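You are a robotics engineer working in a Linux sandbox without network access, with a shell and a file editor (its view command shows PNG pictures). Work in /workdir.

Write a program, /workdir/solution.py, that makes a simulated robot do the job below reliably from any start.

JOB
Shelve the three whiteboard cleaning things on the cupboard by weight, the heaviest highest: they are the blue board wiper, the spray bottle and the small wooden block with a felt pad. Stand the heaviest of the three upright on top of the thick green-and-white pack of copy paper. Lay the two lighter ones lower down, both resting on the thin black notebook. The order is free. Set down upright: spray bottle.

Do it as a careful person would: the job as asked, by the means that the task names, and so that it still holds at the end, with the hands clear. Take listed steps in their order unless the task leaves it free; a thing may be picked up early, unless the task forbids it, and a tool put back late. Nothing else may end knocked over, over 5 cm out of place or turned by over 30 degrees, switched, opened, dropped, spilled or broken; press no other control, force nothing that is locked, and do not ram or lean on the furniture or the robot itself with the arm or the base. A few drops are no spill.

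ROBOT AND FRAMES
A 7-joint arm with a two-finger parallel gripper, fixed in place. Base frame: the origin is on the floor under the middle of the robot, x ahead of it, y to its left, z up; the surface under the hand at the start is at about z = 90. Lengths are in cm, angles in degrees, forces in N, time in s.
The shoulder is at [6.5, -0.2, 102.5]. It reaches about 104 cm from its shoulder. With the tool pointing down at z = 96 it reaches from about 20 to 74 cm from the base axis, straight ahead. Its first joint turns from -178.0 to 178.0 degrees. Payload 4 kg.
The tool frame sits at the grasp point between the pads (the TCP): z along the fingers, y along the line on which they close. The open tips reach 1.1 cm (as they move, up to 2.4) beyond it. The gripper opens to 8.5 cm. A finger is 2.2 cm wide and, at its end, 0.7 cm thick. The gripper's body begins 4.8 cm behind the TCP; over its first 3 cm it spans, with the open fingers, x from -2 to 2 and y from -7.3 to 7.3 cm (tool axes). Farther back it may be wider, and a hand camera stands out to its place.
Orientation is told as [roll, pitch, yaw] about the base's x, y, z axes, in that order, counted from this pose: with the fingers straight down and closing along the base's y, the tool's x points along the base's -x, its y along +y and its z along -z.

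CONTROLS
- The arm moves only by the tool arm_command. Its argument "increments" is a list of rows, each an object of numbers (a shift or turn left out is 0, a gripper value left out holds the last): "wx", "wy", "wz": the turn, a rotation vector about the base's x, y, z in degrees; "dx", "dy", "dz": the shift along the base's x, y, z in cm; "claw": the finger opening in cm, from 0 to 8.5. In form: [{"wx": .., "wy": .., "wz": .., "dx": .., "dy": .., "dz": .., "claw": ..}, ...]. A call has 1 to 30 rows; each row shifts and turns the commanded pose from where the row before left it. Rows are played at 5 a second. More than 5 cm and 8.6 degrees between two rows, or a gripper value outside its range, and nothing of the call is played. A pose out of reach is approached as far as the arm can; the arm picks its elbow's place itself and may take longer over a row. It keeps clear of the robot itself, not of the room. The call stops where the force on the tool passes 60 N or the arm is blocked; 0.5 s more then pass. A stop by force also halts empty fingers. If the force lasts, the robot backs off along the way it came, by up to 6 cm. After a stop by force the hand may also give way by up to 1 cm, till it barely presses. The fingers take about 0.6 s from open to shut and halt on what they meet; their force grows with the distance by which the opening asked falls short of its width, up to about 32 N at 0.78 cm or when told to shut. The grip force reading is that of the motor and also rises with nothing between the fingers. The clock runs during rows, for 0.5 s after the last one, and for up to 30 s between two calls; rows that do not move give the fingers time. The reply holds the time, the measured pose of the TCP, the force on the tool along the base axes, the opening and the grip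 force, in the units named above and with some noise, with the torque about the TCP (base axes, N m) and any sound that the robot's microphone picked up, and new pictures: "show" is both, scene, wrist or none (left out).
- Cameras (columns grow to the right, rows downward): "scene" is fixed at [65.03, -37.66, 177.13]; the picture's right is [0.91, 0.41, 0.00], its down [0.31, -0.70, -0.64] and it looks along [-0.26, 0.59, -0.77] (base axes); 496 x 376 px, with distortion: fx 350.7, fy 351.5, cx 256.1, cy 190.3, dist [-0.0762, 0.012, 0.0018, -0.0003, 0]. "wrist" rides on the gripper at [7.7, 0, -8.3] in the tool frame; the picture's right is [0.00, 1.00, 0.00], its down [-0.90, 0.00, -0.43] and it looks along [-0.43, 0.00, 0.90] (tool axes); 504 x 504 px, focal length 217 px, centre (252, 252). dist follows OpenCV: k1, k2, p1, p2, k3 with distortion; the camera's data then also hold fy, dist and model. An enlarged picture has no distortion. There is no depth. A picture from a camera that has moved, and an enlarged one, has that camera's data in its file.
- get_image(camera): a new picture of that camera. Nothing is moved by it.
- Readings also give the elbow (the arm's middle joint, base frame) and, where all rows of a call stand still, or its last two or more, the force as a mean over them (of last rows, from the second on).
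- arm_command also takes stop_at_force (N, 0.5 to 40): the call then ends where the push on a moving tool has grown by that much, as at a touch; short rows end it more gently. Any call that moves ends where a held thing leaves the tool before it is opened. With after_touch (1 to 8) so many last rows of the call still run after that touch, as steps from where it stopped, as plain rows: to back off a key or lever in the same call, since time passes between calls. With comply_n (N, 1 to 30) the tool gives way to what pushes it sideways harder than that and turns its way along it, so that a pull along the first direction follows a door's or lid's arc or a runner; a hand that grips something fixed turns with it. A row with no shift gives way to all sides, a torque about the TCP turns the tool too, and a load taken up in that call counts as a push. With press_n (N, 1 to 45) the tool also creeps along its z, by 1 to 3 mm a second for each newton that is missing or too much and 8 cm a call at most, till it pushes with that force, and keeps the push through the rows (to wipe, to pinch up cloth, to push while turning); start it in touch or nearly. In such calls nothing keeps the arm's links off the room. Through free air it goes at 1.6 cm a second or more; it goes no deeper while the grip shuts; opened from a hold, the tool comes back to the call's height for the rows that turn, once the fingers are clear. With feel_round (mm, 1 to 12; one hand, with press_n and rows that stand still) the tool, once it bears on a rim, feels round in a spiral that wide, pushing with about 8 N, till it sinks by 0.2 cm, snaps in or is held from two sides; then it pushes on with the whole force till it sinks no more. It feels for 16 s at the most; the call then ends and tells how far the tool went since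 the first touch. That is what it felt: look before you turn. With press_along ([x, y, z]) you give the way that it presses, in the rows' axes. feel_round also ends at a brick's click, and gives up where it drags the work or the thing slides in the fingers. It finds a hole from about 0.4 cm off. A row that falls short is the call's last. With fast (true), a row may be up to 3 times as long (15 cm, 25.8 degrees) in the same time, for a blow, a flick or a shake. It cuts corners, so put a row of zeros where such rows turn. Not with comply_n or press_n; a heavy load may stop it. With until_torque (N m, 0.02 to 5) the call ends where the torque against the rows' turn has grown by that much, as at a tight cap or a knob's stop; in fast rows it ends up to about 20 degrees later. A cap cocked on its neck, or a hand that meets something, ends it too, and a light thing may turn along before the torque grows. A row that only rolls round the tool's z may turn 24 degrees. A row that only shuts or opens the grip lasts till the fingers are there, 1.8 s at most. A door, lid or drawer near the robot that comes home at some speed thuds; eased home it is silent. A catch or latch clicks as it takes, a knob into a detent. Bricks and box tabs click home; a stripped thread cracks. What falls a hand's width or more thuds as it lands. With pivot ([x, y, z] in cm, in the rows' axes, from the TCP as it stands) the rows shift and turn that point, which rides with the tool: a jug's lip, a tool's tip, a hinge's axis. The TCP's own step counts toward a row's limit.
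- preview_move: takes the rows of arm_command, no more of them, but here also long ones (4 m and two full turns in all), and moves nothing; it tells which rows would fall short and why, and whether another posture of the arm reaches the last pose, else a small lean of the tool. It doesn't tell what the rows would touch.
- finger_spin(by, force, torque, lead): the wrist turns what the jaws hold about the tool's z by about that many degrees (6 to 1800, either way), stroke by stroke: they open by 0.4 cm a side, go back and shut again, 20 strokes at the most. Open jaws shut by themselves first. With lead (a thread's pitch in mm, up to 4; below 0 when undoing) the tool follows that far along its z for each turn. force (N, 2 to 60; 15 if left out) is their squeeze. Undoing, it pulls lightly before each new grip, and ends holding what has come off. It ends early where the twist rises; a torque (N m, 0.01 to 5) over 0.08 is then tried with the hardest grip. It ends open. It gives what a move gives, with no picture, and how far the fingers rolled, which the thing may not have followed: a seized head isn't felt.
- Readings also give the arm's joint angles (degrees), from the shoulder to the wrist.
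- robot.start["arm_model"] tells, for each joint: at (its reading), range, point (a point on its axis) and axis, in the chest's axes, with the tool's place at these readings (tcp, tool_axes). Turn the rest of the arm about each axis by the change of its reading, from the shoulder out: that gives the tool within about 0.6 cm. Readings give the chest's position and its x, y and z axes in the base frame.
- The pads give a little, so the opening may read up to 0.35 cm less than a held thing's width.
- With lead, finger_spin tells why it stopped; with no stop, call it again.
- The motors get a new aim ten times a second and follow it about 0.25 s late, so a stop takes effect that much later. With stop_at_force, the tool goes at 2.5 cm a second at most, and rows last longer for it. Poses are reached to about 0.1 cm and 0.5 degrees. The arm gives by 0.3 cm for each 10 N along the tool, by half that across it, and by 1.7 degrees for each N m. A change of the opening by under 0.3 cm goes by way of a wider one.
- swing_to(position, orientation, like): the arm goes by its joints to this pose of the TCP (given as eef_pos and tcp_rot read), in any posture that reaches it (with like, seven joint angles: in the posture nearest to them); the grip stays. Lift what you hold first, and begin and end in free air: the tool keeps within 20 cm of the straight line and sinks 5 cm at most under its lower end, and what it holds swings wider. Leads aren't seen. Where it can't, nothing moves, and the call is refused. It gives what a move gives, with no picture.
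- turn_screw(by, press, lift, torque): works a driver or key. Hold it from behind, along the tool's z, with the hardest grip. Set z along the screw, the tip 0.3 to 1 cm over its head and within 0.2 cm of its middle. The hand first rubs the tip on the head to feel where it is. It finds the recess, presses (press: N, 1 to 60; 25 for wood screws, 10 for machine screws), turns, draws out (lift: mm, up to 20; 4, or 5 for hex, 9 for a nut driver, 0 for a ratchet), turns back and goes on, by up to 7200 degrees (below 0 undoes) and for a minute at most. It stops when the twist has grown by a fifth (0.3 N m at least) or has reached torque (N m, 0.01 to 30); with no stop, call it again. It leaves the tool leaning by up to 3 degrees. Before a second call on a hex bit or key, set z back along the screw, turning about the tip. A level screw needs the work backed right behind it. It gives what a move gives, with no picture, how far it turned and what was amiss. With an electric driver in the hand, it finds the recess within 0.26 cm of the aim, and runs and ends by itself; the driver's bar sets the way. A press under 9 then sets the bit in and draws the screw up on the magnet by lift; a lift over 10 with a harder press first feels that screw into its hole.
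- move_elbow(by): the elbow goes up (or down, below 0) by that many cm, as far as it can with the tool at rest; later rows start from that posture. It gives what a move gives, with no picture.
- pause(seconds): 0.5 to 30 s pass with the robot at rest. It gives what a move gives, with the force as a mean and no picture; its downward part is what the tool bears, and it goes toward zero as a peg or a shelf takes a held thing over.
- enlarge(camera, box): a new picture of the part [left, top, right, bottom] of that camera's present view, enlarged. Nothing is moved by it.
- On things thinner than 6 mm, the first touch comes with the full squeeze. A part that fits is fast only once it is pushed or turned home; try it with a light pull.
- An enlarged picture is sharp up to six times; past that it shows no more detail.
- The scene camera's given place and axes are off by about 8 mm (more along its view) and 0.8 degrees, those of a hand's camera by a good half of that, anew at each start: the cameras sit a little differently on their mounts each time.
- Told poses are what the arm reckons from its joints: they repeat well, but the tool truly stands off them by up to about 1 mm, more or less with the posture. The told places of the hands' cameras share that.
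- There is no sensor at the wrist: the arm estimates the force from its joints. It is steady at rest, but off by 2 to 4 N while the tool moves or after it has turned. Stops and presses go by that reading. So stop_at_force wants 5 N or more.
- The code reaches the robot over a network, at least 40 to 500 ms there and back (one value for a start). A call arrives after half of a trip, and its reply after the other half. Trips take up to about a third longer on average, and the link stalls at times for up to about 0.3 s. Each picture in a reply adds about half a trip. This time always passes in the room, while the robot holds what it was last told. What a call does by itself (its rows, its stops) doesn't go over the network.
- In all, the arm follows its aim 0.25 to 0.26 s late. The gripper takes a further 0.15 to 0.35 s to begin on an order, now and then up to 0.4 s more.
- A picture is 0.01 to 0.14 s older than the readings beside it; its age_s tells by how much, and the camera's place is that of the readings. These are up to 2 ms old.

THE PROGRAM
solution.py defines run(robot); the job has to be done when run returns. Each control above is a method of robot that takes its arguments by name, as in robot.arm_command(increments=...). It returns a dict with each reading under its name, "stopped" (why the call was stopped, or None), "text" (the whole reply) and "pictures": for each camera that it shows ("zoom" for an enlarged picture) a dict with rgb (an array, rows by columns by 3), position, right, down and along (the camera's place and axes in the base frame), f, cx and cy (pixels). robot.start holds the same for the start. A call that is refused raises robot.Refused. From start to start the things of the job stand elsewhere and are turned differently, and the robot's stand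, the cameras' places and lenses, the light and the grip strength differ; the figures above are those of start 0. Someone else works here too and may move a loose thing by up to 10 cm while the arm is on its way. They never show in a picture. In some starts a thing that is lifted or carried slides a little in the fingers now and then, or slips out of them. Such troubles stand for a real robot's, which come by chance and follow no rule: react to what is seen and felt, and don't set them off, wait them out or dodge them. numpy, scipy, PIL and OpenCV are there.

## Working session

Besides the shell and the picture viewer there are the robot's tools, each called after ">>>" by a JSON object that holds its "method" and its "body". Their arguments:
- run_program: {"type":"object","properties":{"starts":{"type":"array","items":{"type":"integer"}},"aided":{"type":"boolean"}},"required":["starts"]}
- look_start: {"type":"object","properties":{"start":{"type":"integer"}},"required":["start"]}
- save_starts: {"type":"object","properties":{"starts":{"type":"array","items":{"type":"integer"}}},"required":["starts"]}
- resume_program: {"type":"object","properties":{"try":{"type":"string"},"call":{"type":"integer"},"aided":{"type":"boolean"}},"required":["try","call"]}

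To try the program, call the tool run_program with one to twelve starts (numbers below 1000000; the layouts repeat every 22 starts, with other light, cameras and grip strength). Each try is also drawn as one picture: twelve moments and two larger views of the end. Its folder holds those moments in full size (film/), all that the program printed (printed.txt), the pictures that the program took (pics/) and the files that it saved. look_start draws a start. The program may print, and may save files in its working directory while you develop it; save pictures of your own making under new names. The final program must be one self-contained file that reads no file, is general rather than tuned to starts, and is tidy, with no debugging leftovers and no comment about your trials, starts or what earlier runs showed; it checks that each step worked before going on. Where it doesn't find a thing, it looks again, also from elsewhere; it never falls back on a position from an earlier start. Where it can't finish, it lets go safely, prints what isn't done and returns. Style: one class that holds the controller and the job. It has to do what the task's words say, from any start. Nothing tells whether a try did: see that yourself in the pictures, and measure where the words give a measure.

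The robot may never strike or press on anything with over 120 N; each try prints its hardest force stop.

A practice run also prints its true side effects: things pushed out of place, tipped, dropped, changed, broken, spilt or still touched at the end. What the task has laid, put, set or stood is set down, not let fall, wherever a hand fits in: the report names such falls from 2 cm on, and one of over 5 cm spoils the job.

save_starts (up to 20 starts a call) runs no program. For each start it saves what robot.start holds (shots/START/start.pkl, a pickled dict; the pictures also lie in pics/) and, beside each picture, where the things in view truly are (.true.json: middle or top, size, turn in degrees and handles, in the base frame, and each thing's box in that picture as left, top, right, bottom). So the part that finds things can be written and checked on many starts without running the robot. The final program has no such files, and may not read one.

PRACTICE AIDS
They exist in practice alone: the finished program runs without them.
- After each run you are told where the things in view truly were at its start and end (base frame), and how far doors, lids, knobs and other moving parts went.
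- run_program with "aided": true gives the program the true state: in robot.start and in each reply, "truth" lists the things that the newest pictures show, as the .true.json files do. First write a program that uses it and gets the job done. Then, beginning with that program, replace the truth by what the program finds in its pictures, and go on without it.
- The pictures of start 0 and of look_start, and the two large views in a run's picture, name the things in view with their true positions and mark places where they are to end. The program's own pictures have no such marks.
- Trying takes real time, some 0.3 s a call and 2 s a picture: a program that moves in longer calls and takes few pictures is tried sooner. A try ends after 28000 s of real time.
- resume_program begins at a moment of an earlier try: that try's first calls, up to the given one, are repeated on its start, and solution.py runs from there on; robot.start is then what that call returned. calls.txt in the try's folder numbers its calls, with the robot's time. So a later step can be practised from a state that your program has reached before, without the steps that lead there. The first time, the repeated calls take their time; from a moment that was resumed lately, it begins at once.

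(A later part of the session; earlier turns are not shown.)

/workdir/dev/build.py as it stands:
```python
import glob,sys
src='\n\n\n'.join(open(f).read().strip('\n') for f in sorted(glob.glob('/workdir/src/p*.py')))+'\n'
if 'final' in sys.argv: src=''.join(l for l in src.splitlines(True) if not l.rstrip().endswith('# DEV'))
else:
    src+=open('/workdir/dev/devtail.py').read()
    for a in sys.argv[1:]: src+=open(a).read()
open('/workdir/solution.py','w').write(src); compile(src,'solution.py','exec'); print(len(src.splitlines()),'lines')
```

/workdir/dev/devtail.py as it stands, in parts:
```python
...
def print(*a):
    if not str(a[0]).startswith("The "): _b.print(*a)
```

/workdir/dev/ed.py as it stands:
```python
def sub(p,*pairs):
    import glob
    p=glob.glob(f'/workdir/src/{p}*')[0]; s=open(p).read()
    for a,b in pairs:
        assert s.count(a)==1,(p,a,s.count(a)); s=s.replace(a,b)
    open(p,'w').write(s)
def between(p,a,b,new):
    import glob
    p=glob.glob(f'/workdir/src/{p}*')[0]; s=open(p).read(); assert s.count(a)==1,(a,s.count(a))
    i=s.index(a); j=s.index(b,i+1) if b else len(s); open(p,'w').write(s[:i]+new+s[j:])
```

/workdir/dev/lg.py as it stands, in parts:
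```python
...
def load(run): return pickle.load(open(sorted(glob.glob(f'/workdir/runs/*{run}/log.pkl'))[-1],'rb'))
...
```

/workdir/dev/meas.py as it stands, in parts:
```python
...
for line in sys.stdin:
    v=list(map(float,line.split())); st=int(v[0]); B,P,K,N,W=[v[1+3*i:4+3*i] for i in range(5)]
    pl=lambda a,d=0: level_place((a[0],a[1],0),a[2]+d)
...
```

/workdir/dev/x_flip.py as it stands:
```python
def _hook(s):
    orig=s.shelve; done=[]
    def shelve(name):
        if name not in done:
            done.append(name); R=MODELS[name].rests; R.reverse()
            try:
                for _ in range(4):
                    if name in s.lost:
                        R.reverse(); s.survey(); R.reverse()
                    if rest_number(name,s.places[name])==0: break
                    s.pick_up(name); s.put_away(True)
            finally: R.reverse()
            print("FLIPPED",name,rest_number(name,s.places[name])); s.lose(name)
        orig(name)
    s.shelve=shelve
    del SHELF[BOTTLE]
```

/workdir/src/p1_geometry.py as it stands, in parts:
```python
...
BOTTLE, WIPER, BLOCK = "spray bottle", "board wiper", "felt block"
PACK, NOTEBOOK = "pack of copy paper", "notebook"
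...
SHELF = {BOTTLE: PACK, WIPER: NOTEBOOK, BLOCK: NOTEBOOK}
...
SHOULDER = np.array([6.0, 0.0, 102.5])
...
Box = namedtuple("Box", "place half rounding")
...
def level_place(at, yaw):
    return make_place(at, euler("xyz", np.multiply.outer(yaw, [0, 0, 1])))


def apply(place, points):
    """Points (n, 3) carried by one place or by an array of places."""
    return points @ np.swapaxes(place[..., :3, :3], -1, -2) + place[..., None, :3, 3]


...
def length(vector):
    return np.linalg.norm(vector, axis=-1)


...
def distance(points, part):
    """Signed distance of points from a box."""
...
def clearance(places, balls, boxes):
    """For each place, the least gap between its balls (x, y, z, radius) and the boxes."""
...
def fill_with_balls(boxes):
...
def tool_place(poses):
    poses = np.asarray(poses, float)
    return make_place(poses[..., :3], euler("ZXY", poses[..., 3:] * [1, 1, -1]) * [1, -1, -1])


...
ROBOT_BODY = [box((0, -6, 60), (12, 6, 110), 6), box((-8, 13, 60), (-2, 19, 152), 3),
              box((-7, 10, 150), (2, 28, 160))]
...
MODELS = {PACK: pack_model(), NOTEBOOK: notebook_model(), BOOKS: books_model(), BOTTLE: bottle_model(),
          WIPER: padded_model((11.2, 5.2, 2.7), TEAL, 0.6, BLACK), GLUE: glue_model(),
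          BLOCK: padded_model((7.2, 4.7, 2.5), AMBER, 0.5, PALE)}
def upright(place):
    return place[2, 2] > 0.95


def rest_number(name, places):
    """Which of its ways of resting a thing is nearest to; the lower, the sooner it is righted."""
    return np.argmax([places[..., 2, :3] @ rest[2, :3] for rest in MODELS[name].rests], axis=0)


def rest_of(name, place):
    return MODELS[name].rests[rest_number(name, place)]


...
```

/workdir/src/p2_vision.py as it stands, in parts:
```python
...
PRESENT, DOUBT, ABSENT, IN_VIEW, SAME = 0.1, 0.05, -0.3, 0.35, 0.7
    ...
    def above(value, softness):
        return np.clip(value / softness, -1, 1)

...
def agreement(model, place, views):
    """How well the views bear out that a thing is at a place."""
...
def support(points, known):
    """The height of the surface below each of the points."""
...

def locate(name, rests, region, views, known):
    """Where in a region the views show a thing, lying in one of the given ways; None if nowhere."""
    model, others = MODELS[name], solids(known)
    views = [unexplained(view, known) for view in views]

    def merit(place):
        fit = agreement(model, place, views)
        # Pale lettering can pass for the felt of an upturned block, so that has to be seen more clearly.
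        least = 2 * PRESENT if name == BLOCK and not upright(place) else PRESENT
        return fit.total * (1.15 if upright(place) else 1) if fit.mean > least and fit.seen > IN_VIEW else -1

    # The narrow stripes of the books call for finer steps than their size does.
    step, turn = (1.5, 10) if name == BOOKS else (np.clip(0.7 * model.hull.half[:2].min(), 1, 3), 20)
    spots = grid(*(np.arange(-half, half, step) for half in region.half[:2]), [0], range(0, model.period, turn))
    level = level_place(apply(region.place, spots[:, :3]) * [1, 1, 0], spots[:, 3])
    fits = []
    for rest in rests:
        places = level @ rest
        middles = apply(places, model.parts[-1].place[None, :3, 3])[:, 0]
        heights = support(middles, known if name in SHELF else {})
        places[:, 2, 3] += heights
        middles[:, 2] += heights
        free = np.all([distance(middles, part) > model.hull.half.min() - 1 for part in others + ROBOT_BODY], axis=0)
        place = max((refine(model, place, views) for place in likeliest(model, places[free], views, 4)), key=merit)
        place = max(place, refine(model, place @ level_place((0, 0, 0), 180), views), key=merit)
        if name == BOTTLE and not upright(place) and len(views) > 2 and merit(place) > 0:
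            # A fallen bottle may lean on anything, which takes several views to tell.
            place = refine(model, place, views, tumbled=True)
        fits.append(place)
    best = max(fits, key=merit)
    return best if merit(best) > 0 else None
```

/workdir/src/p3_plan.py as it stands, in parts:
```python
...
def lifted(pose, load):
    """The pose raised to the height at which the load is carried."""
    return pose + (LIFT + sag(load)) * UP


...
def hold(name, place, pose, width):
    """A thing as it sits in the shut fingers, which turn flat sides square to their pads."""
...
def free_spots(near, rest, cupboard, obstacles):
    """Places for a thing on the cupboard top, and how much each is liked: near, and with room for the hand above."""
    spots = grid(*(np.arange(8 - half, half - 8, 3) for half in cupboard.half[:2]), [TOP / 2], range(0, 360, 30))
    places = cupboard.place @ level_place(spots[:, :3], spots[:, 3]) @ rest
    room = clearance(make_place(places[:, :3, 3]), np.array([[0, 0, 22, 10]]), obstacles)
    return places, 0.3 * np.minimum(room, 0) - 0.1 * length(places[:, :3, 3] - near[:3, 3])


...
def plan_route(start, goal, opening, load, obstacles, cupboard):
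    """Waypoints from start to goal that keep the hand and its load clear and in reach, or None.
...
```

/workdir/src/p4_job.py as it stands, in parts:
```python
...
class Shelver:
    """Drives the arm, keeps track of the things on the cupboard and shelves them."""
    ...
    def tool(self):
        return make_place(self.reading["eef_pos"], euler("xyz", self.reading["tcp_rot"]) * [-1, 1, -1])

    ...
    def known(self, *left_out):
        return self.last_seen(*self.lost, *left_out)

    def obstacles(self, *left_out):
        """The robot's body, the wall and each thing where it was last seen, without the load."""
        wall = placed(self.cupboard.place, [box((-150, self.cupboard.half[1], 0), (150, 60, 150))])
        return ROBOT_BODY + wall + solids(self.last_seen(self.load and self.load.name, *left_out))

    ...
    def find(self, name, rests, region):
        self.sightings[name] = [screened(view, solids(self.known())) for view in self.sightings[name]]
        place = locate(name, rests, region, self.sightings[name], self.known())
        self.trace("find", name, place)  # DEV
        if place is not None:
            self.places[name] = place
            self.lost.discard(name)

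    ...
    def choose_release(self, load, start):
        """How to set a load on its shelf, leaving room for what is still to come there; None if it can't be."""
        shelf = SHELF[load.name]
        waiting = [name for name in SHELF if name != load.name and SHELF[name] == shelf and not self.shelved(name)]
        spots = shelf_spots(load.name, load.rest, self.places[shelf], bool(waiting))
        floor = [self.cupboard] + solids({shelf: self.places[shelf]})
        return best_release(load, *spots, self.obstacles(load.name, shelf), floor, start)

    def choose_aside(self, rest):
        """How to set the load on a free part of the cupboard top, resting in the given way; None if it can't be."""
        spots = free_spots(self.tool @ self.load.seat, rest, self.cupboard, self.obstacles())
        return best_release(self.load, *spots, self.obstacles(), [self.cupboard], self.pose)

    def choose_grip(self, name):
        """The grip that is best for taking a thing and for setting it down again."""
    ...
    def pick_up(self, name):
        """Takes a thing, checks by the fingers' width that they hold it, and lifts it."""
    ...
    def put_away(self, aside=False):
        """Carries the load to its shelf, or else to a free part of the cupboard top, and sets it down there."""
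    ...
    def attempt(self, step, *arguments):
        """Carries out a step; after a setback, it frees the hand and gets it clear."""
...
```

View /workdir/my/viz.png

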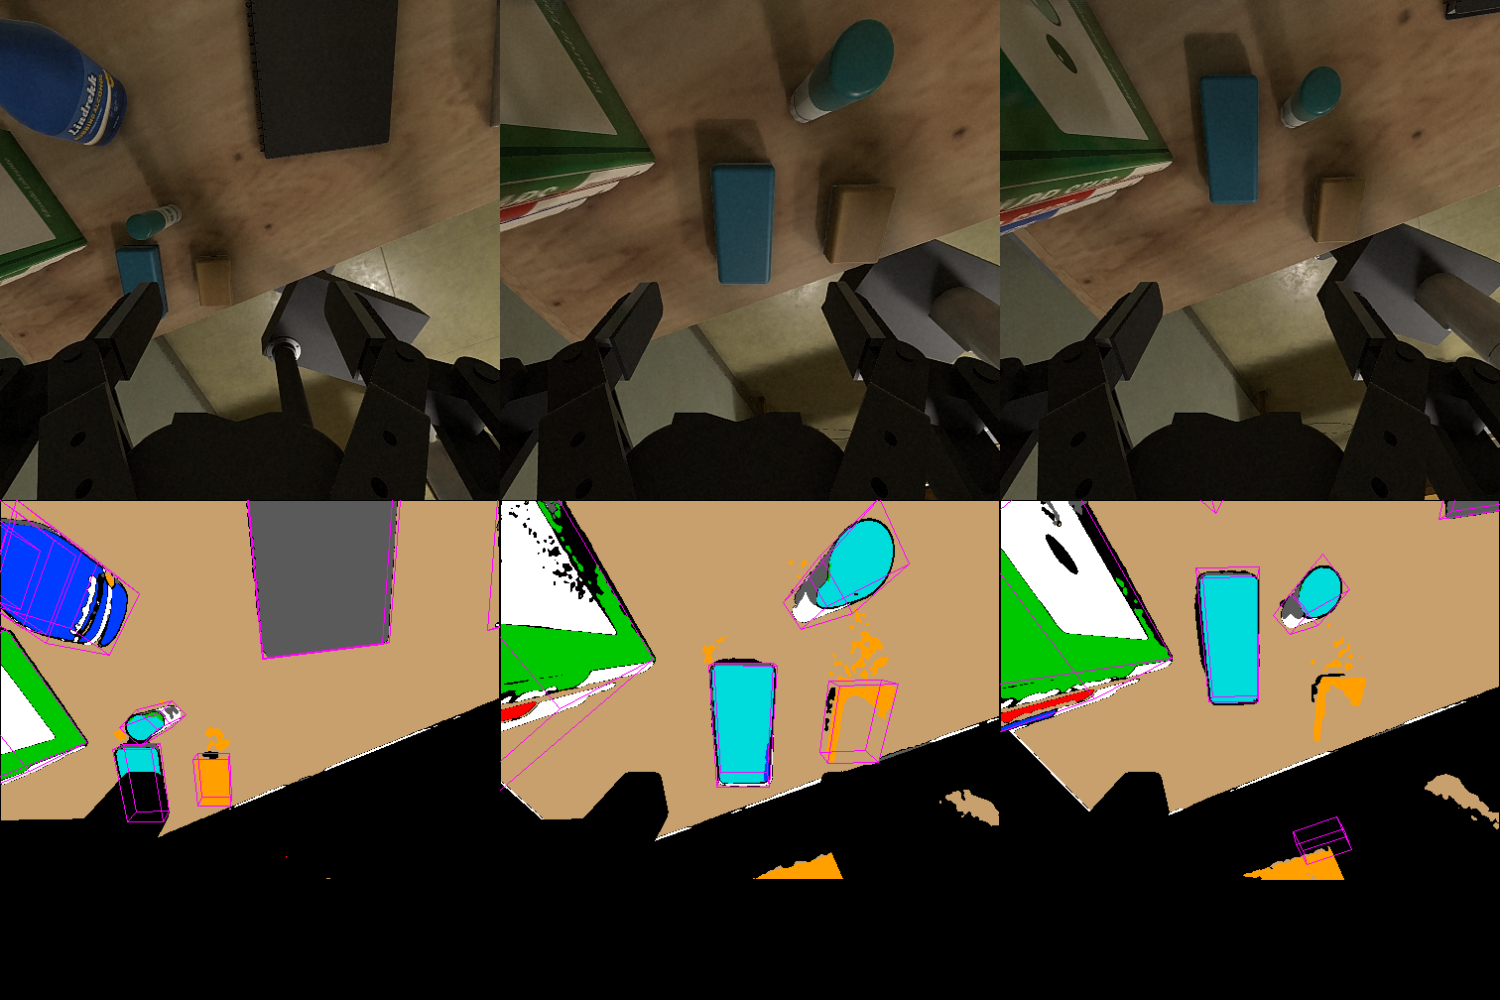

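```bash
cd /workdir/dev; cat > e45.py <<'E'
from ed import *
sub('p2',('''def locate(name, rests, region, views, known):
    """Where in a region the views show a thing, lying in one of the given ways; None if nowhere."""
''','''def locate(name, rests, region, views, known, cupboard):
    """Where in a region of the cupboard the views show a thing, lying in one of the given ways; None if nowhere."""
'''),
("""    def merit(place):
        fit = agreement(model, place, views)
""","""    def middles(places):
        return apply(places, model.parts[-1].place[None, :3, 3])[..., 0, :]

    def over_cupboard(places):
        return distance(middles(places) * [1, 1, 0], cupboard) < 2

    def merit(place):
        fit = agreement(model, place, views)
"""),
("""        return fit.total * (1.15 if upright(place) else 1) if fit.mean > least and fit.seen > IN_VIEW else -1
""","""        credible = fit.mean > least and fit.seen > IN_VIEW and over_cupboard(place)
        return fit.total * (1.15 if upright(place) else 1) if credible else -1
"""),
("""        middles = apply(places, model.parts[-1].place[None, :3, 3])[:, 0]
        heights = support(middles, known if name in SHELF else {})
        places[:, 2, 3] += heights
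        middles[:, 2] += heights
        free = np.all([distance(middles, part) > model.hull.half.min() - 1 for part in others + ROBOT_BODY], axis=0)
""","""        places[:, 2, 3] += support(middles(places), known if name in SHELF else {})
        gaps = np.min([distance(middles(places), part) for part in others + ROBOT_BODY], axis=0)
        free = over_cupboard(places) & (gaps > model.hull.half.min() - 1)
"""))
sub('p4',("self.sightings[name], self.known())\n","self.sightings[name], self.known(), self.cupboard)\n"))
sub('p3',('''    """Places for a thing on the cupboard top, and how much each is liked: near, and with room for the hand above."""
''','''    """Places for a thing on the cupboard top, and how much each is liked: near, and with room for the hand above.

    A half-turned slab should have its top toward the robot, as the next quarter turn starts from that side.
    """
'''),
("""    return places, 0.3 * np.minimum(room, 0) - 0.1 * length(places[:, :3, 3] - near[:3, 3])
""","""    inward = SHOULDER[:2] - places[:, :2, 3]
    toward = (places[:, :2, 2] * inward).sum(1) / length(inward)
    return places, 0.3 * np.minimum(room, 0) - 0.1 * length(places[:, :3, 3] - near[:3, 3]) + 1.5 * (toward - 1)
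"""))
E
python3 e45.py; python3 build.py x_flip.py; python3 lint.py; sed -n '/^def locate/,$p' ../src/p2_vision.py
```

```text
1529 lines
unused run
def locate(name, rests, region, views, known, cupboard):
    """Where in a region of the cupboard the views show a thing, lying in one of the given ways; None if nowhere."""
    model, others = MODELS[name], solids(known)
    views = [unexplained(view, known) for view in views]

    def middles(places):
        return apply(places, model.parts[-1].place[None, :3, 3])[..., 0, :]

    def over_cupboard(places):
        return distance(middles(places) * [1, 1, 0], cupboard) < 2

    def merit(place):
        fit = agreement(model, place, views)
        # Pale lettering can pass for the felt of an upturned block, so that has to be seen more clearly.
        least = 2 * PRESENT if name == BLOCK and not upright(place) else PRESENT
        credible = fit.mean > least and fit.seen > IN_VIEW and over_cupboard(place)
        return fit.total * (1.15 if upright(place) else 1) if credible else -1

    # The narrow stripes of the books call for finer steps than their size does.
    step, turn = (1.5, 10) if name == BOOKS else (np.clip(0.7 * model.hull.half[:2].min(), 1, 3), 20)
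    spots = grid(*(np.arange(-half, half, step) for half in region.half[:2]), [0], range(0, model.period, turn))
    level = level_place(apply(region.place, spots[:, :3]) * [1, 1, 0], spots[:, 3])
    fits = []
    for rest in rests:
        places = level @ rest
        places[:, 2, 3] += support(middles(places), known if name in SHELF else {})
        gaps = np.min([distance(middles(places), part) for part in others + ROBOT_BODY], axis=0)
        free = over_cupboard(places) & (gaps > model.hull.half.min() - 1)
        place = max((refine(model, place, views) for place in likeliest(model, places[free], views, 4)), key=merit)
        place = max(place, refine(model, place @ level_place((0, 0, 0), 180), views), key=merit)
        if name == BOTTLE and not upright(place) and len(views) > 2 and merit(place) > 0:
            # A fallen bottle may lean on anything, which takes several views to tell.
            place = refine(model, place, views, tumbled=True)
        fits.append(place)
    best = max(fits, key=merit)
    return best if merit(best) > 0 else None
```

```bash
cd /workdir/dev; cat > e46.py <<'E'
from ed import *
sub('p2',("""(gaps > model.hull.half.min() - 1)
""","""(gaps > model.hull.half.min() - 1)
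        if not free.any():
            continue
"""),
("""    best = max(fits, key=merit)
    return best if merit(best) > 0 else None
""","""    return max((place for place in fits if merit(place) > 0), key=merit, default=None)
"""))
s=open('x_flip.py').read()
s=s.replace("    orig=s.shelve; done=[]\n","""    orig=s.shelve; done=[]
    global free_spots
    real=free_spots
    def spots(near,rest,*a):
        places,liking=real(near,rest,*a)
        if MODELS[s.load.name].rests[0][2,2]<0:
            inward=SHOULDER[:2]-places[:,:2,3]; liking=liking-3*(places[:,:2,2]*inward).sum(1)/length(inward)
        return places,liking
    free_spots=spots
""").replace("                    s.pick_up(name); s.put_away(True)\n","                    s.attempt(lambda: (s.pick_up(name), s.put_away(True)))\n").replace("range(4)","range(5)")
open('x_flip.py','w').write(s)
E
python3 e46.py; python3 build.py x_flip.py
```

```text
1538 lines
```

>>> {"method": "run_program", "body": {"starts": [225,346,359], "aided": true}}

```text
start 225: the program ran to its end; ended at 955 s after 403 calls; force stops 0; side effects: none; picture: runs/040_start225/film.png
truly, at the start (base frame, cm): alcohol spray bottle middle [22.7, 51.3, 101.2], turned -142.0 degrees; ream of paper middle [66.1, 7.6, 92.6], turned -145.0 degrees; felt cleaning block middle [15.8, 30.5, 91.2], turned -69.0 degrees; notebook middle [44.8, 32.2, 90.6], turned 55.0 degrees; board wiper middle [7.0, 47.3, 91.3], turned 98.0 degrees; alcohol spray bottle trigger middle [25.2, 53.2, 108.0], turned to -0.0 degrees (shut 0.0, open 20.0); glue stick middle [22.8, 41.2, 94.8], turned 45.0 degrees; book middle [18.9, 57.9, 101.7], turned -45.0 degrees; book middle [16.3, 60.5, 101.7], turned -45.0 degrees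; book middle [13.7, 63.1, 101.7], turned -45.0 degrees
truly, at the end (base frame, cm): alcohol spray bottle middle [22.7, 51.3, 101.2], turned -142.0 degrees; ream of paper middle [66.1, 7.6, 92.6], turned -145.0 degrees; felt cleaning block middle [41.6, 34.7, 92.5], turned 10.0 degrees; notebook middle [44.8, 32.2, 90.6], turned 55.0 degrees; board wiper middle [49.2, 29.8, 92.6], turned 55.0 degrees
truly, parts that move: alcohol spray bottle trigger turns from 0 (shut) to 20 (open) degrees: -0 at the start, -0 to -0 on the way, -0 at the end
Setback: no clear route was found
FLIPPED board wiper 2
Setback: the board wiper is no longer where it was
Setback: the felt block is no longer where it was
FLIPPED felt block 3

start 346: the program ran to its end; ended at 806 s after 393 calls; force stops 0; side effects: none; picture: runs/040_start346/film.png
truly, at the start (base frame, cm): alcohol spray bottle middle [42.8, 59.6, 101.2], turned -147.0 degrees; ream of paper middle [61.2, 6.8, 92.6], turned -104.0 degrees; felt cleaning block middle [18.4, 41.7, 91.2], turned -34.0 degrees; notebook middle [39.3, 34.4, 90.6], turned 150.0 degrees; board wiper middle [6.4, 53.7, 91.3], turned -88.0 degrees; glue stick middle [26.4, 44.8, 94.8], turned 45.0 degrees; book middle [22.4, 61.4, 101.7], turned -45.0 degrees; book middle [19.8, 64.1, 101.7], turned -45.0 degrees; book middle [17.2, 66.7, 101.7], turned -45.0 degrees; alcohol spray bottle trigger middle [45.4, 61.3, 108.0], turned to -0.0 degrees (shut 0.0, open 20.0)
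truly, at the end (base frame, cm): alcohol spray bottle middle [42.8, 59.6, 101.2], turned -147.0 degrees; ream of paper middle [61.2, 6.8, 92.6], turned -104.0 degrees; felt cleaning block middle [40.1, 40.0, 92.5], turned 150.0 degrees; notebook middle [39.3, 34.4, 90.6], turned 150.0 degrees; board wiper middle [35.9, 28.6, 92.6], turned 150.0 degrees; book middle [22.4, 61.4, 101.7], turned -45.0 degrees; book middle [19.8, 64.1, 101.7], turned -45.0 degrees; glue stick middle [26.4, 44.8, 94.8], turned 45.0 degrees; book middle [17.2, 66.7, 101.7], turned -45.0 degrees; alcohol spray bottle trigger middle [45.4, 61.3, 108.0], turned to -0.0 degrees (shut 0.0, open 20.0)
truly, parts that move: alcohol spray bottle trigger turns from 0 (shut) to 20 (open) degrees: -0 at the start, -0 to -0 on the way, -0 at the end
FLIPPED board wiper 2
FLIPPED felt block 4

start 359: the program ran to its end; ended at 790 s after 399 calls; force stops 0; side effects: none; picture: runs/040_start359/film.png
truly, at the start (base frame, cm): alcohol spray bottle middle [30.9, 59.4, 101.2], turned -13.0 degrees; ream of paper middle [64.9, 14.7, 92.6], turned 36.0 degrees; felt cleaning block middle [15.8, 39.7, 91.2], turned -157.0 degrees; notebook middle [46.3, 37.5, 90.6], turned -63.0 degrees; board wiper middle [11.9, 49.4, 91.3], turned -159.0 degrees; glue stick middle [22.9, 48.3, 94.8], turned 45.0 degrees; book middle [18.9, 65.0, 101.7], turned -45.0 degrees; book middle [16.3, 67.6, 101.7], turned -45.0 degrees
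truly, at the end (base frame, cm): alcohol spray bottle middle [30.9, 59.4, 101.2], turned -13.0 degrees; ream of paper middle [64.9, 14.7, 92.6], turned 36.0 degrees; felt cleaning block middle [42.5, 34.1, 92.5], turned -48.0 degrees; notebook middle [46.3, 37.5, 90.6], turned -63.0 degrees; board wiper middle [50.9, 39.8, 92.6], turned 117.0 degrees; alcohol spray bottle trigger middle [27.9, 60.0, 108.0], turned to -0.0 degrees (shut 0.0, open 20.0); book middle [18.9, 65.0, 101.7], turned -45.0 degrees; glue stick middle [22.9, 48.3, 94.8], turned 45.0 degrees; book middle [16.3, 67.6, 101.7], turned -45.0 degrees; book middle [13.7, 70.2, 101.7], turned -45.0 degrees
truly, parts that move: alcohol spray bottle trigger turns from 0 (shut) to 20 (open) degrees: -0 at the start, -0 to -0 on the way, -0 at the end; left cupboard door slides from 0 (shut) to 335 (open) mm: 0 at the start, 0 to 0 on the way, 0 at the end
FLIPPED board wiper 0
FLIPPED felt block 5
```

```bash
cd /workdir/dev; cat > flip2.py <<'E'
from lg import *
rng=np.random.default_rng(1)
for run in ('040_start225','040_start346','040_start359','038_start343','038_start138','038_start361'):
    L=load(run); T={}
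    for name,k,r,t in L: T.update({th['name']:th for th in r.get('truth',[])})
    if run[:3]=='040': print(run,'end tilts',T['board wiper']['tilt'],T['felt cleaning block']['tilt'])
    S=[r for name,k,r,t in L if name=='trace' and k[0]=='grip' and k[1]==WIPER][0]
    for name in (WIPER,WIPER,BLOCK):
        s=Shelver.__new__(Shelver); s.places=dict(S['places']); s.cupboard=Box(*S['cupboard']); s.load=None; s.lost=set(); s.stowed=set(); s.sightings={}; s.regripping=False
        for _ in range(100):
            a=rng.uniform(0,0.7); p=(1-a)*s.places[name][:3,3]+a*s.places[NOTEBOOK][:3,3]+np.append(rng.normal(size=2)*3,0)
            pl=level_place(p,rng.uniform(0,360))@MODELS[name].rests[5]
            if clearance(pl[None],fill_with_balls(MODELS[name].parts),s.obstacles(name))[0]>1 and distance(p-[0,0,20],s.cupboard)<-4: break
        s.places[name]=pl; seq=[5]
        try:
            for step in range(6):
                g=s.choose_grip(name); s.aim=tool_place(g.pose); Shelver.tool=property(lambda self:self.aim)
                s.load=hold(name,s.places[name],g.pose,g.width)
                s.regripping=(not upright(s.load.rest)) and not s.regripping
                rel=None if s.regripping else s.choose_release(s.load,s.pose); tag='s' if rel else 'a'
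                rel=rel or s.choose_aside(s.load.rest) or s.choose_aside(rest_of(name,s.tool@s.load.seat))
                if plan_route(lifted(g.pose,s.load),lifted(rel.pose,s.load),g.width,s.load,s.obstacles(),s.cupboard) is None: tag+='!'
                s.places[name]=tool_place(rel.pose)@s.load.seat; s.load=None; seq.append('%d%s'%(rest_number(name,s.places[name]),tag))
                if upright(s.places[name]) and tag=='s': break
        except Setback as e: seq.append(str(e))
        print(run,name,*seq,flush=True)
E
timeout 560 python3 flip2.py
```

```text
040_start225 end tilts 0 0
040_start225 board wiper 5 1a 0s
040_start225 board wiper 5 1a 1s 0s
040_start225 felt block 5 2a 2s 0s
040_start346 end tilts 0 0
040_start346 board wiper 5 1a 0s
040_start346 board wiper 5 5a 1s 0s
040_start346 felt block 5 5a 3s 2a 0s
040_start359 end tilts 0 0
040_start359 board wiper 5 2a 2s 0s
040_start359 board wiper 5 1a 0s
040_start359 felt block 5 1a 0s
038_start343 board wiper 5 1a 1s 1a 0s
038_start343 board wiper 5 2a 0s
038_start343 felt block 5 4a 0s
038_start138 board wiper 5 1a 1s 0s
038_start138 board wiper 5 1a 1s 0s
038_start138 felt block 5 3a 3s 0s
038_start361 board wiper 5 2a 2s 2a! 0s
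038_start361 board wiper 5 2a 2s 2a! 0s
038_start361 felt block 5 3a 1s 1a 0s
```

```bash
cd /workdir/dev; python3 build.py x_tip.py
```

```text
1531 lines
```

>>> {"method": "run_program", "body": {"starts": [342,346,351,356,360], "aided": true}}

```text
start 342: the program ran to its end; ended at 368 s after 147 calls; force stops 0; side effects: none; picture: runs/041_start342/film.png
truly, at the start (base frame, cm): alcohol spray bottle middle [54.7, 37.2, 101.2], turned -112.0 degrees; ream of paper middle [66.3, 5.3, 92.6], turned 62.0 degrees; felt cleaning block middle [20.9, 38.5, 91.2], turned 73.0 degrees; notebook middle [42.9, 19.7, 90.6], turned -35.0 degrees; board wiper middle [32.4, 52.9, 91.3], turned -123.0 degrees; glue stick middle [29.9, 41.2, 94.8], turned 45.0 degrees; book middle [26.0, 57.9, 101.7], turned -45.0 degrees; book middle [23.3, 60.5, 101.7], turned -45.0 degrees; alcohol spray bottle trigger middle [55.8, 40.0, 108.0], turned to -0.0 degrees (shut 0.0, open 20.0); book middle [20.7, 63.1, 101.7], turned -45.0 degrees
truly, at the end (base frame, cm): alcohol spray bottle middle [66.8, 5.5, 106.4], turned -133.0 degrees; ream of paper middle [66.3, 5.3, 92.6], turned 62.0 degrees; felt cleaning block middle [20.9, 38.5, 91.2], turned 73.0 degrees; notebook middle [42.9, 19.7, 90.6], turned -35.0 degrees; board wiper middle [32.4, 52.9, 91.3], turned -123.0 degrees; book middle [26.0, 57.9, 101.7], turned -45.0 degrees; book middle [23.3, 60.5, 101.7], turned -45.0 degrees; book middle [20.7, 63.1, 101.7], turned -45.0 degrees; glue stick middle [29.9, 41.2, 94.8], turned 45.0 degrees
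truly, parts that move: alcohol spray bottle trigger turns from 0 (shut) to 20 (open) degrees: -0 at the start, -0 to -0 on the way, -0 at the end
Setback: TIPPED toward 300
Setback: no grip on the spray bottle was found
Setback: no spot for the spray bottle was found
Setback: no spot for the spray bottle was found

start 346: the program ran to its end; ended at 367 s after 165 calls; force stops 0; side effects: none; picture: runs/041_start346/film.png
truly, at the start (base frame, cm): alcohol spray bottle middle [42.8, 59.6, 101.2], turned -147.0 degrees; ream of paper middle [61.2, 6.8, 92.6], turned -104.0 degrees; felt cleaning block middle [18.4, 41.7, 91.2], turned -34.0 degrees; notebook middle [39.3, 34.4, 90.6], turned 150.0 degrees; board wiper middle [6.4, 53.7, 91.3], turned -88.0 degrees; glue stick middle [26.4, 44.8, 94.8], turned 45.0 degrees; book middle [22.4, 61.4, 101.7], turned -45.0 degrees; book middle [19.8, 64.1, 101.7], turned -45.0 degrees; book middle [17.2, 66.7, 101.7], turned -45.0 degrees; alcohol spray bottle trigger middle [45.4, 61.3, 108.0], turned to -0.0 degrees (shut 0.0, open 20.0)
truly, at the end (base frame, cm): alcohol spray bottle middle [61.9, 6.4, 106.4], turned -169.0 degrees; ream of paper middle [61.2, 6.8, 92.6], turned -104.0 degrees; felt cleaning block middle [18.4, 41.7, 91.2], turned -34.0 degrees; notebook middle [39.3, 34.3, 90.6], turned 150.0 degrees; board wiper middle [6.4, 53.7, 91.3], turned -88.0 degrees; book middle [22.4, 61.4, 101.7], turned -45.0 degrees; book middle [19.8, 64.1, 101.7], turned -45.0 degrees; glue stick middle [26.4, 44.8, 94.8], turned 45.0 degrees; book middle [17.2, 66.7, 101.7], turned -45.0 degrees
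truly, parts that move: alcohol spray bottle trigger turns from 0 (shut) to 20 (open) degrees: -0 at the start, -0 to -0 on the way, -0 at the end
Setback: TIPPED toward 240
Setback: no clear route was found
Setback: no clear route was found

start 351: the program ran to its end; ended at 288 s after 134 calls; force stops 0; side effects: none; picture: runs/041_start351/film.png
truly, at the start (base frame, cm): alcohol spray bottle middle [22.3, 52.9, 101.2], turned -56.0 degrees; ream of paper middle [61.9, 14.6, 92.6], turned -44.0 degrees; felt cleaning block middle [12.7, 35.8, 91.2], turned 128.0 degrees; notebook middle [33.7, 29.6, 90.6], turned -33.0 degrees; board wiper middle [-0.3, 52.0, 91.3], turned -163.0 degrees; alcohol spray bottle trigger middle [20.6, 55.4, 108.0], turned to -0.0 degrees (shut 0.0, open 20.0); glue stick middle [19.3, 44.8, 94.8], turned 45.0 degrees; book middle [15.4, 61.4, 101.7], turned -45.0 degrees; book middle [12.7, 64.1, 101.7], turned -45.0 degrees; book middle [10.1, 66.7, 101.7], turned -45.0 degrees
truly, at the end (base frame, cm): alcohol spray bottle middle [62.9, 14.3, 106.4], turned 166.0 degrees; ream of paper middle [61.9, 14.6, 92.6], turned -44.0 degrees; felt cleaning block middle [12.5, 36.0, 91.2], turned 129.0 degrees; notebook middle [33.8, 29.5, 90.6], turned -32.0 degrees; board wiper middle [-0.3, 52.0, 91.3], turned -163.0 degrees; glue stick middle [19.3, 44.8, 94.8], turned 45.0 degrees; book middle [15.4, 61.4, 101.7], turned -45.0 degrees; book middle [12.7, 64.1, 101.7], turned -45.0 degrees; book middle [10.1, 66.7, 101.7], turned -45.0 degrees
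truly, parts that move: alcohol spray bottle trigger turns from 0 (shut) to 20 (open) degrees: -0 at the start, -0 to -0 on the way, -0 at the end
Setback: TIPPED toward 240

start 356: the program ran to its end; ended at 285 s after 139 calls; force stops 0; side effects: none; picture: runs/041_start356/film.png
truly, at the start (base frame, cm): alcohol spray bottle middle [48.2, 41.5, 101.2], turned 119.0 degrees; ream of paper middle [64.6, 13.7, 92.6], turned -5.0 degrees; felt cleaning block middle [16.3, 32.0, 91.2], turned -132.0 degrees; notebook middle [35.6, 28.1, 90.6], turned -55.0 degrees; board wiper middle [9.1, 40.7, 91.3], turned -133.0 degrees; alcohol spray bottle trigger middle [49.7, 38.9, 108.0], turned to -0.0 degrees (shut 0.0, open 20.0); glue stick middle [22.8, 41.2, 94.8], turned 45.0 degrees
truly, at the end (base frame, cm): alcohol spray bottle middle [64.1, 13.3, 106.4], turned 10.0 degrees; ream of paper middle [64.6, 13.7, 92.6], turned -5.0 degrees; felt cleaning block middle [16.3, 32.0, 91.2], turned -132.0 degrees; notebook middle [35.5, 28.0, 90.6], turned -55.0 degrees; board wiper middle [9.1, 40.7, 91.3], turned -133.0 degrees; book middle [18.9, 57.9, 101.7], turned -45.0 degrees; book middle [16.3, 60.5, 101.7], turned -45.0 degrees; glue stick middle [22.8, 41.2, 94.8], turned 45.0 degrees; book middle [13.7, 63.1, 101.7], turned -45.0 degrees
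truly, parts that move: alcohol spray bottle trigger turns from 0 (shut) to 20 (open) degrees: -0 at the start, -0 to -0 on the way, -0 at the end
Setback: TIPPED toward 135

start 360: the program ran to its end; ended at 279 s after 136 calls; force stops 0; side effects: glue stick tipped; glue stick was pushed out of place; picture: runs/041_start360/film.png
truly, at the start (base frame, cm): alcohol spray bottle middle [36.0, 50.8, 101.2], turned -158.0 degrees; ream of paper middle [63.9, 9.4, 92.6], turned 126.0 degrees; felt cleaning block middle [27.5, 33.3, 91.2], turned -139.0 degrees; notebook middle [47.7, 40.5, 90.6], turned -34.0 degrees; board wiper middle [14.6, 50.4, 91.3], turned 149.0 degrees; alcohol spray bottle trigger middle [38.8, 52.0, 108.0], turned to -0.0 degrees (shut 0.0, open 20.0); glue stick middle [29.9, 41.2, 94.8], turned 45.0 degrees; book middle [26.0, 57.9, 101.7], turned -45.0 degrees
truly, at the end (base frame, cm): alcohol spray bottle middle [63.0, 8.8, 106.4], turned 6.0 degrees; ream of paper middle [63.9, 9.4, 92.6], turned 126.0 degrees; felt cleaning block middle [27.5, 33.3, 91.2], turned -139.0 degrees; notebook middle [47.7, 40.5, 90.6], turned -34.0 degrees; board wiper middle [14.6, 50.4, 91.3], turned 149.0 degrees; book middle [26.0, 57.9, 101.7], turned -45.0 degrees; book middle [23.3, 60.5, 101.7], turned -45.0 degrees; book middle [20.7, 63.1, 101.7], turned -45.0 degrees; glue stick middle [24.7, 38.2, 91.3], turned 120.0 degrees
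truly, parts that move: alcohol spray bottle trigger turns from 0 (shut) to 20 (open) degrees: -0 at the start, -0 to -0 on the way, -0 at the end
Setback: TIPPED toward 255
```

```bash
cd /workdir && ls && ls dev && wc -l src/*.py && ls -d */041* 041* 2>/dev/null; python3 dev/lg.py 041_start360 0 400 | head -150
```

```text
dev
my
pics
runs
shots
solution.py
src
src_bak013
src_bak015
src_bak019
src_bak024
src_bak025
src_bak029
src_bak035
start0
audit.py
base.py
berr.py
bg.py
bg2.py
bk.py
blk.py
blk2.py
bt.py
build.py
calib.py
chk.py
colstat.py
colstat2.py
common.py
conf.py
cup.pkl
cup0.py
cup1.py
cup2.py
cup3.py
data.py
dbg1.py
devtail.py
drift.py
e1.py
e2.py
e3.py
e30.py
e31.py
e32.py
e33.py
e34.py
e4.py
e40.py
e41.py
e42.py
e43.py
e44.py
e45.py
e46.py
e5.py
e6.py
e7.py
ed.py
ev.py
expo.py
fa.py
faces.py
ff.py
final_v1.py
final_v2.py
final_v3.py
flip.py
flip2.py
fz.py
gf.py
gw.py
half.py
held.pkl
hs0.py
hs1.pkl
hs1.py
hs2.pkl
hs2.py
hs3.py
hs4.py
hue.pkl
hue.py
hv.py
inhand.py
j1.py
j3.py
jt.py
lb.py
lcases.pkl
lcases.py
lfind.py
lg.py
lint.py
lk.py
meas.py
mem.py
ng.py
o1.txt
o2.txt
pe.py
ph.py
ph2.py
r314.py
rect.py
rep2.py
replay.pkl
replay.py
seat.py
seat2.py
show.py
side.py
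slide.pkl
slide.py
slips.py
tp.py
tr.py
tv.py
up.py
viz.py
viz2.py
x_end.py
x_flip.py
x_rel.py
x_slack.py
x_slip.py
x_tip.py
  356 src/p1_geometry.py
  365 src/p2_vision.py
  301 src/p3_plan.py
  461 src/p4_job.py
 1483 total
runs/041_start342
runs/041_start346
runs/041_start351
runs/041_start356
runs/041_start360
0 start   t0 [ 43.6  22.7 117.5 180.1  -0.1  -0. ] w 8.53 fz 0.0 
1 get_image 
2 arm_c 3  t1 [ 43.6  22.8 122.1 180.1  -0.1  -0.1] w 8.53 fz -2.8 
3 swing   t9 [ 43.6  22.8 126.   31.2  -0.2  15.2] w 8.53 fz 0.0 
4 get_image 
5 arm_c 5  t12 [ 48.4  11.7 126.   15.5   0.2  14.6] w 8.53 fz -0.9 
6 get_image 
7 arm_c 9  t14 [ 38.2  30.1 126.   42.9   0.1  14.6] w 8.53 fz -1.1 
8 get_image 
9 arm_c 9  t16 [ 20.   41.7 126.   71.3   0.3  14.8] w 8.53 fz -1.1 
10 get_image 
11 arm_c 3  t18 [ 17.8  46.6 128.   75.8   0.3  23.5] w 8.53 fz -1.7 
12 get_image 
13 arm_c 13  t22 [ 44.1  29.2 128.   37.5   0.4  23.7] w 8.53 fz 0.0 
14 get_image 
15 arm_c 9  t24 [ 53.    9.6 128.   11.5   0.4  24. ] w 8.53 fz 0.2 
16 get_image 
   find pack of copy paper (array([64.17,  9.06, 90.  ]), np.float64(1.0), array([ 0.27, -0.34,  0.31]))
   find notebook (array([47.93, 40.3 , 90.  ]), np.float64(1.0), array([ 0.23, -0.2 , -0.69]))
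   find books (array([23.44, 60.85, 90.  ]), np.float64(1.0), array([0.11, 0.35, 0.5 ]))
   find spray bottle (array([35.06, 50.25, 90.  ]), np.float64(1.0), array([-0.16, -0.23,  1.76]))
   find board wiper (array([14.64, 50.35, 90.  ]), np.float64(1.0), array([ 0.04, -0.05, -0.63]))
   find glue stick (array([29.91, 41.  , 90.  ]), np.float64(1.0), array([ 0.01, -0.2 ,  0.32]))
   find felt block (array([27.49, 33.35, 90.  ]), np.float64(1.0), array([-0.01,  0.05, -0.58]))
   grip spray bottle [ 35.1  50.3 111.4  23.8   0.   20. ] [7.2 2.4 5.9]
17 arm_c 2 claw t56 [ 53.    9.6 128.   11.5   0.4  23.9] w 7.19 fz 0.1 
18 arm_c 10  t59 [ 42.5  29.3 124.3  17.4   0.   21.9] w 7.19 fz 0.1 
19 get_image 
20 arm_c 10  t62 [ 31.9  48.9 120.7  23.4   0.   20. ] w 7.19 fz -0.5 
21 get_image 
22 arm_c 2 claw t65 [ 31.9  48.9 120.7  23.4   0.1  20. ] w 7.19 fz -0.4 
23 arm_c 6 G t67 [ 32.7  49.4 118.4  23.    0.   19.9] w 7.19 fz 0.0 
24 get_image 
25 arm_c 6 G t70 [ 33.5  49.7 116.   22.4   0.   19.9] w 7.19 fz 0.2 
26 get_image 
27 arm_c 5 G t72 [ 34.3  50.  113.7  22.5  -0.   19.9] w 7.19 fz 1.3 
28 get_image 
29 arm_c 5 G t74 [ 35.   50.4 111.3  22.4   0.   19.9] w 7.19 fz 0.8 
30 get_image 
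31 arm_c 2 claw t77 [ 35.   50.4 111.4  22.5  -0.   19.9] w 2.39 fz 0.6 
32 arm_c 7  t79 [ 35.   50.4 114.8  22.5   0.1  19.9] w 2.39 fz -4.9 
33 get_image 
34 arm_c 8  t83 [ 40.8  43.1 116.2  34.5   0.2  19.7] w 2.39 fz -5.8 
35 arm_c 16  t87 [ 38.8  35.4 113.6  40.3  22.7  48.4] w 2.39 fz -5.6 
36 arm_c 2 claw t89 [ 38.8  35.5 113.7  40.4  23.   48.4] w 8.53 fz -1.2 
37 arm_c 11  t92 [ 34.7  28.6 119.8  40.3  23.   48.4] w 8.53 fz -1.2 
38 get_image 
   find glue stick None
39 arm_c 11  t96 [ 22.7  40.2 121.9  62.5  11.5  28.4] w 8.53 fz -0.3 
40 get_image 
41 arm_c 11  t99 [ 10.8  51.8 123.9  84.7   0.2   7.9] w 8.53 fz -0.9 
42 get_image 
43 arm_c 8  t102 [ 27.5  43.6 124.   63.6   0.1   7.8] w 8.53 fz 0.4 
44 get_image 
45 arm_c 8  t106 [ 44.1  35.4 123.9  42.9   0.1   7.7] w 8.53 fz -0.4 
46 get_image 
47 arm_c 8  t110 [ 51.1  19.  124.   22.6   0.2   7.8] w 8.53 fz -0.1 
48 get_image 
49 arm_c 8  t113 [ 58.    2.6 123.9   2.9   0.5   7.8] w 8.53 fz -1.5 
50 get_image 
   find spray bottle (array([32.26, 49.69, 92.54]), np.float64(0.0), array([-2.41, 11.05,  0.49]))
   find glue stick (array([88.31,  7.82, 90.  ]), np.float64(1.0), array([ 63.61, -30.38,  -0.03]))
   grip spray bottle [ 35.   34.8  93.6 -78.5  14.5  -9.7] [ 3.8  2.7 -0.8]
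51 arm_c 2 claw t135 [ 57.9   2.6 124.    2.8   0.3   7.6] w 3.75 fz -2.3 
52 arm_c 12  t138 [ 45.4  17.7 113.5 -37.8   7.6  -1.1] w 3.75 fz -0.6 
53 get_image 
54 arm_c 12  t142 [ 32.9  32.7 103.1 -78.3  14.8  -9.8] w 3.75 fz -0.7 
55 get_image 
56 arm_c 2 claw t143 [ 32.9  32.6 103.1 -78.3  14.8  -9.8] w 3.75 fz -0.5 
57 arm_c 6 G t145 [ 33.4  33.4 100.7 -78.8  14.8  -9.8] w 3.75 fz 0.8 
58 get_image 
59 arm_c 6 G t148 [ 34.   34.   98.3 -79.8  14.8  -9.8] w 3.75 fz 0.1 
60 get_image 
61 arm_c 6 G t150 [ 34.6  34.5  95.9 -80.4  14.7  -9.7] w 3.75 fz 1.6 
62 get_image 
63 arm_c 6 G t153 [ 35.2  35.2  93.5 -81.8  14.7  -9.8] w 3.75 fz -0.6 
64 get_image 
65 arm_c 2 claw t155 [ 35.2  35.1  93.5 -81.8  14.7  -9.8] w 2.85 fz -1.4 
66 arm_c 2  t156 [ 35.2  35.5  94.7 -80.5  14.6  -4.9] w 2.85 fz -4.3 
67 arm_c 2  t157 [ 35.2  35.9  96.  -78.7  14.5   0.2] w 2.85 fz -4.7 
68 arm_c 2  t158 [ 35.2  36.4  97.2 -77.6  14.3   4.5] w 2.85 fz -4.7 
69 arm_c 2  t159 [ 35.3  37.   98.4 -75.9  13.8   9.4] w 2.85 fz -5.2 
70 arm_c 2  t160 [ 35.3  37.8  99.5 -73.7  13.4  14.4] w 2.85 fz -5.6 
71 arm_c 2  t162 [ 35.3  38.5 100.5 -71.8  13.   18.8] w 2.85 fz -6.7 
72 arm_c 3  t163 [ 35.4  39.4 101.5 -69.5  12.4  24. ] w 2.85 fz -5.4 
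73 arm_c 3  t164 [ 35.4  40.4 102.4 -67.4  11.5  28.6] w 2.85 fz -5.0 
74 arm_c 3  t165 [ 35.4  41.4 103.2 -65.2  10.7  33.5] w 2.79 fz -5.5 
75 arm_c 3  t166 [ 35.3  42.5 103.9 -62.4  10.   38.2] w 2.79 fz -7.8 
76 arm_c 3  t168 [ 35.2  43.7 104.5 -60.3   9.   42.9] w 2.79 fz -7.8 
77 arm_c 7  t170 [ 35.2  43.6 108.  -60.3   9.   42.9] w 2.79 fz -9.0 
78 get_image 
   release spray bottle [ 34.2  45.4 105.3 115.   -0.   72. ] [ 4.5  2.7 -2.6]
79 arm_c 4  t173 [ 38.   41.2 108.4 -54.6   8.9  43. ] w 2.79 fz -8.9 
80 get_image 
81 arm_c 22  t179 [ 42.3  44.7 112.   18.    6.9  50.3] w 2.79 fz -8.9 
82 get_image 
83 arm_c 22  t184 [ 46.4  48.2 115.6  90.5   4.7  57.4] w 2.79 fz -7.9 
84 get_image 
85 arm_c 10  t187 [ 43.9  46.2 110.2 107.4   0.3  71.7] w 2.79 fz -5.1 
86 get_image 
87 arm_c 11  t191 [ 34.   45.5 108.7 115.1   0.2  71.9] w 2.79 fz -8.4 
88 get_image 
89 arm_c 24 G t195 [ 34.1  45.4 105.1 115.1   0.3  71.9] w 2.79 fz -0.1 stopped in row 17: the force on the tool changed by as much 
90 arm_c 10 G t196 [ 34.1  45.4 105.1 115.1   0.3  71.9] w 2.79 fz -4.2 stopped in row 3: the force on the tool changed by as much a
91 arm_c 2 claw t197 [ 34.   45.4 105.1 115.1   0.3  71.9] w 4.56 fz -0.6 
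92 arm_c 5 G t199 [ 34.1  45.4 103.9 115.1  -0.2  72.2] w 4.56 fz 0.6 
93 arm_c 2 claw t200 [ 34.1  45.4 103.9 115.   -0.3  71.9] w 8.53 fz 0.4 
94 arm_c 3 G t202 [ 34.1  45.3 103.2 115.   -0.3  71.9] w 8.53 fz 0.4 
95 arm_c 11  t204 [ 38.1  36.8 106.3 115.   -0.3  71.9] w 8.53 fz -1.3 
96 get_image 
97 arm_c 25  t210 [ 34.8  33.1 126.   49.4  -0.   15.1] w 8.53 fz -1.1 
98 get_image 
99 swing   t216 [ 35.   33.1 126.   48.9   0.   14.7] w 8.53 fz -3.4 
   grip spray bottle [ 33.9  45.9 111.4   7.    0.   20. ] [8.4 2.4 5.9]
100 arm_c 2 claw t217 [ 35.   33.1 126.   48.9   0.   14.7] w 8.53 fz -3.1 
101 arm_c 10  t220 [ 30.4  45.5 120.7   6.7   0.   20.1] w 8.53 fz -2.1 
102 get_image 
103 arm_c 2 claw t222 [ 30.4  45.5 120.8   6.7   0.   20.1] w 8.53 fz -1.9 
104 arm_c 6 G t224 [ 31.4  45.5 118.4  10.1   0.1  20.4] w 8.53 fz -0.3 
105 get_image 
106 arm_c 6 G t227 [ 32.3  45.7 116.   11.1   0.   20.3] w 8.53 fz 0.3 
107 get_image 
108 arm_c 6 G t230 [ 33.2  45.9 113.7  11.1   0.   20.3] w 8.53 fz 0.1 
109 get_image 
110 arm_c 6 G t233 [ 34.1  46.1 111.4  11.1   0.   20.3] w 8.53 fz -0.1 
111 get_image 
112 arm_c 2 claw t236 [ 34.1  46.1 111.4  11.3   0.1  20.4] w 2.39 fz -0.1 
113 arm_c 7  t238 [ 34.2  46.1 114.8  11.3   0.   20.3] w 2.39 fz -7.3 
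114 get_image 
   release spray bottle [ 64.4   9.1 116.6  -6.8   0.   20. ] [ 6.4  2.4 -0.1]
115 arm_c 11  t242 [ 40.3  38.7 116.2  13.2  -0.1  20.3] w 2.39 fz -4.0 
116 get_image 
117 arm_c 16  t246 [ 52.7  30.7 115.8  28.5   0.   20.4] w 2.39 fz -4.8 
118 get_image 
119 arm_c 9  t250 [ 57.4  26.2 119.7  17.4  -0.1  20.1] w 2.39 fz -4.0 
120 get_image 
   find glue stick None
   release spray bottle [ 64.1   9.1 116.6   6.3   0.   20. ] [ 6.4  2.4 -0. ]
121 arm_c 10  t254 [ 60.3  17.8 119.5  11.    0.2  20.2] w 2.39 fz -5.9 
122 get_image 
123 arm_c 11  t257 [ 64.2   9.  120.1   6.1   0.   20.2] w 2.39 fz -4.9 
124 get_image 
125 arm_c 24 G t262 [ 64.1   8.9 116.6   6.2   0.1  20.4] w 2.39 fz -1.2 stopped in row 17: the force on the tool changed by as much 
126 arm_c 11 G t263 [ 64.1   9.  116.6   6.2  -0.   20.4] w 2.39 fz -2.8 stopped in row 4: the force on the tool changed by as much a
127 arm_c 2 claw t265 [ 64.1   9.  116.6   6.2  -0.1  20.5] w 6.39 fz 0.0 
128 arm_c 11  t267 [ 60.7   8.6 126.    6.2  -0.1  20.5] w 6.39 fz -1.4 
129 get_image 
130 arm_c 7  t270 [ 44.6  13.8 125.   20.    0.1   8. ] w 6.39 fz -0.4 
131 get_image 
132 arm_c 2 claw t272 [ 44.7  13.8 125.   19.9   0.1   7.9] w 8.53 fz -0.1 
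```

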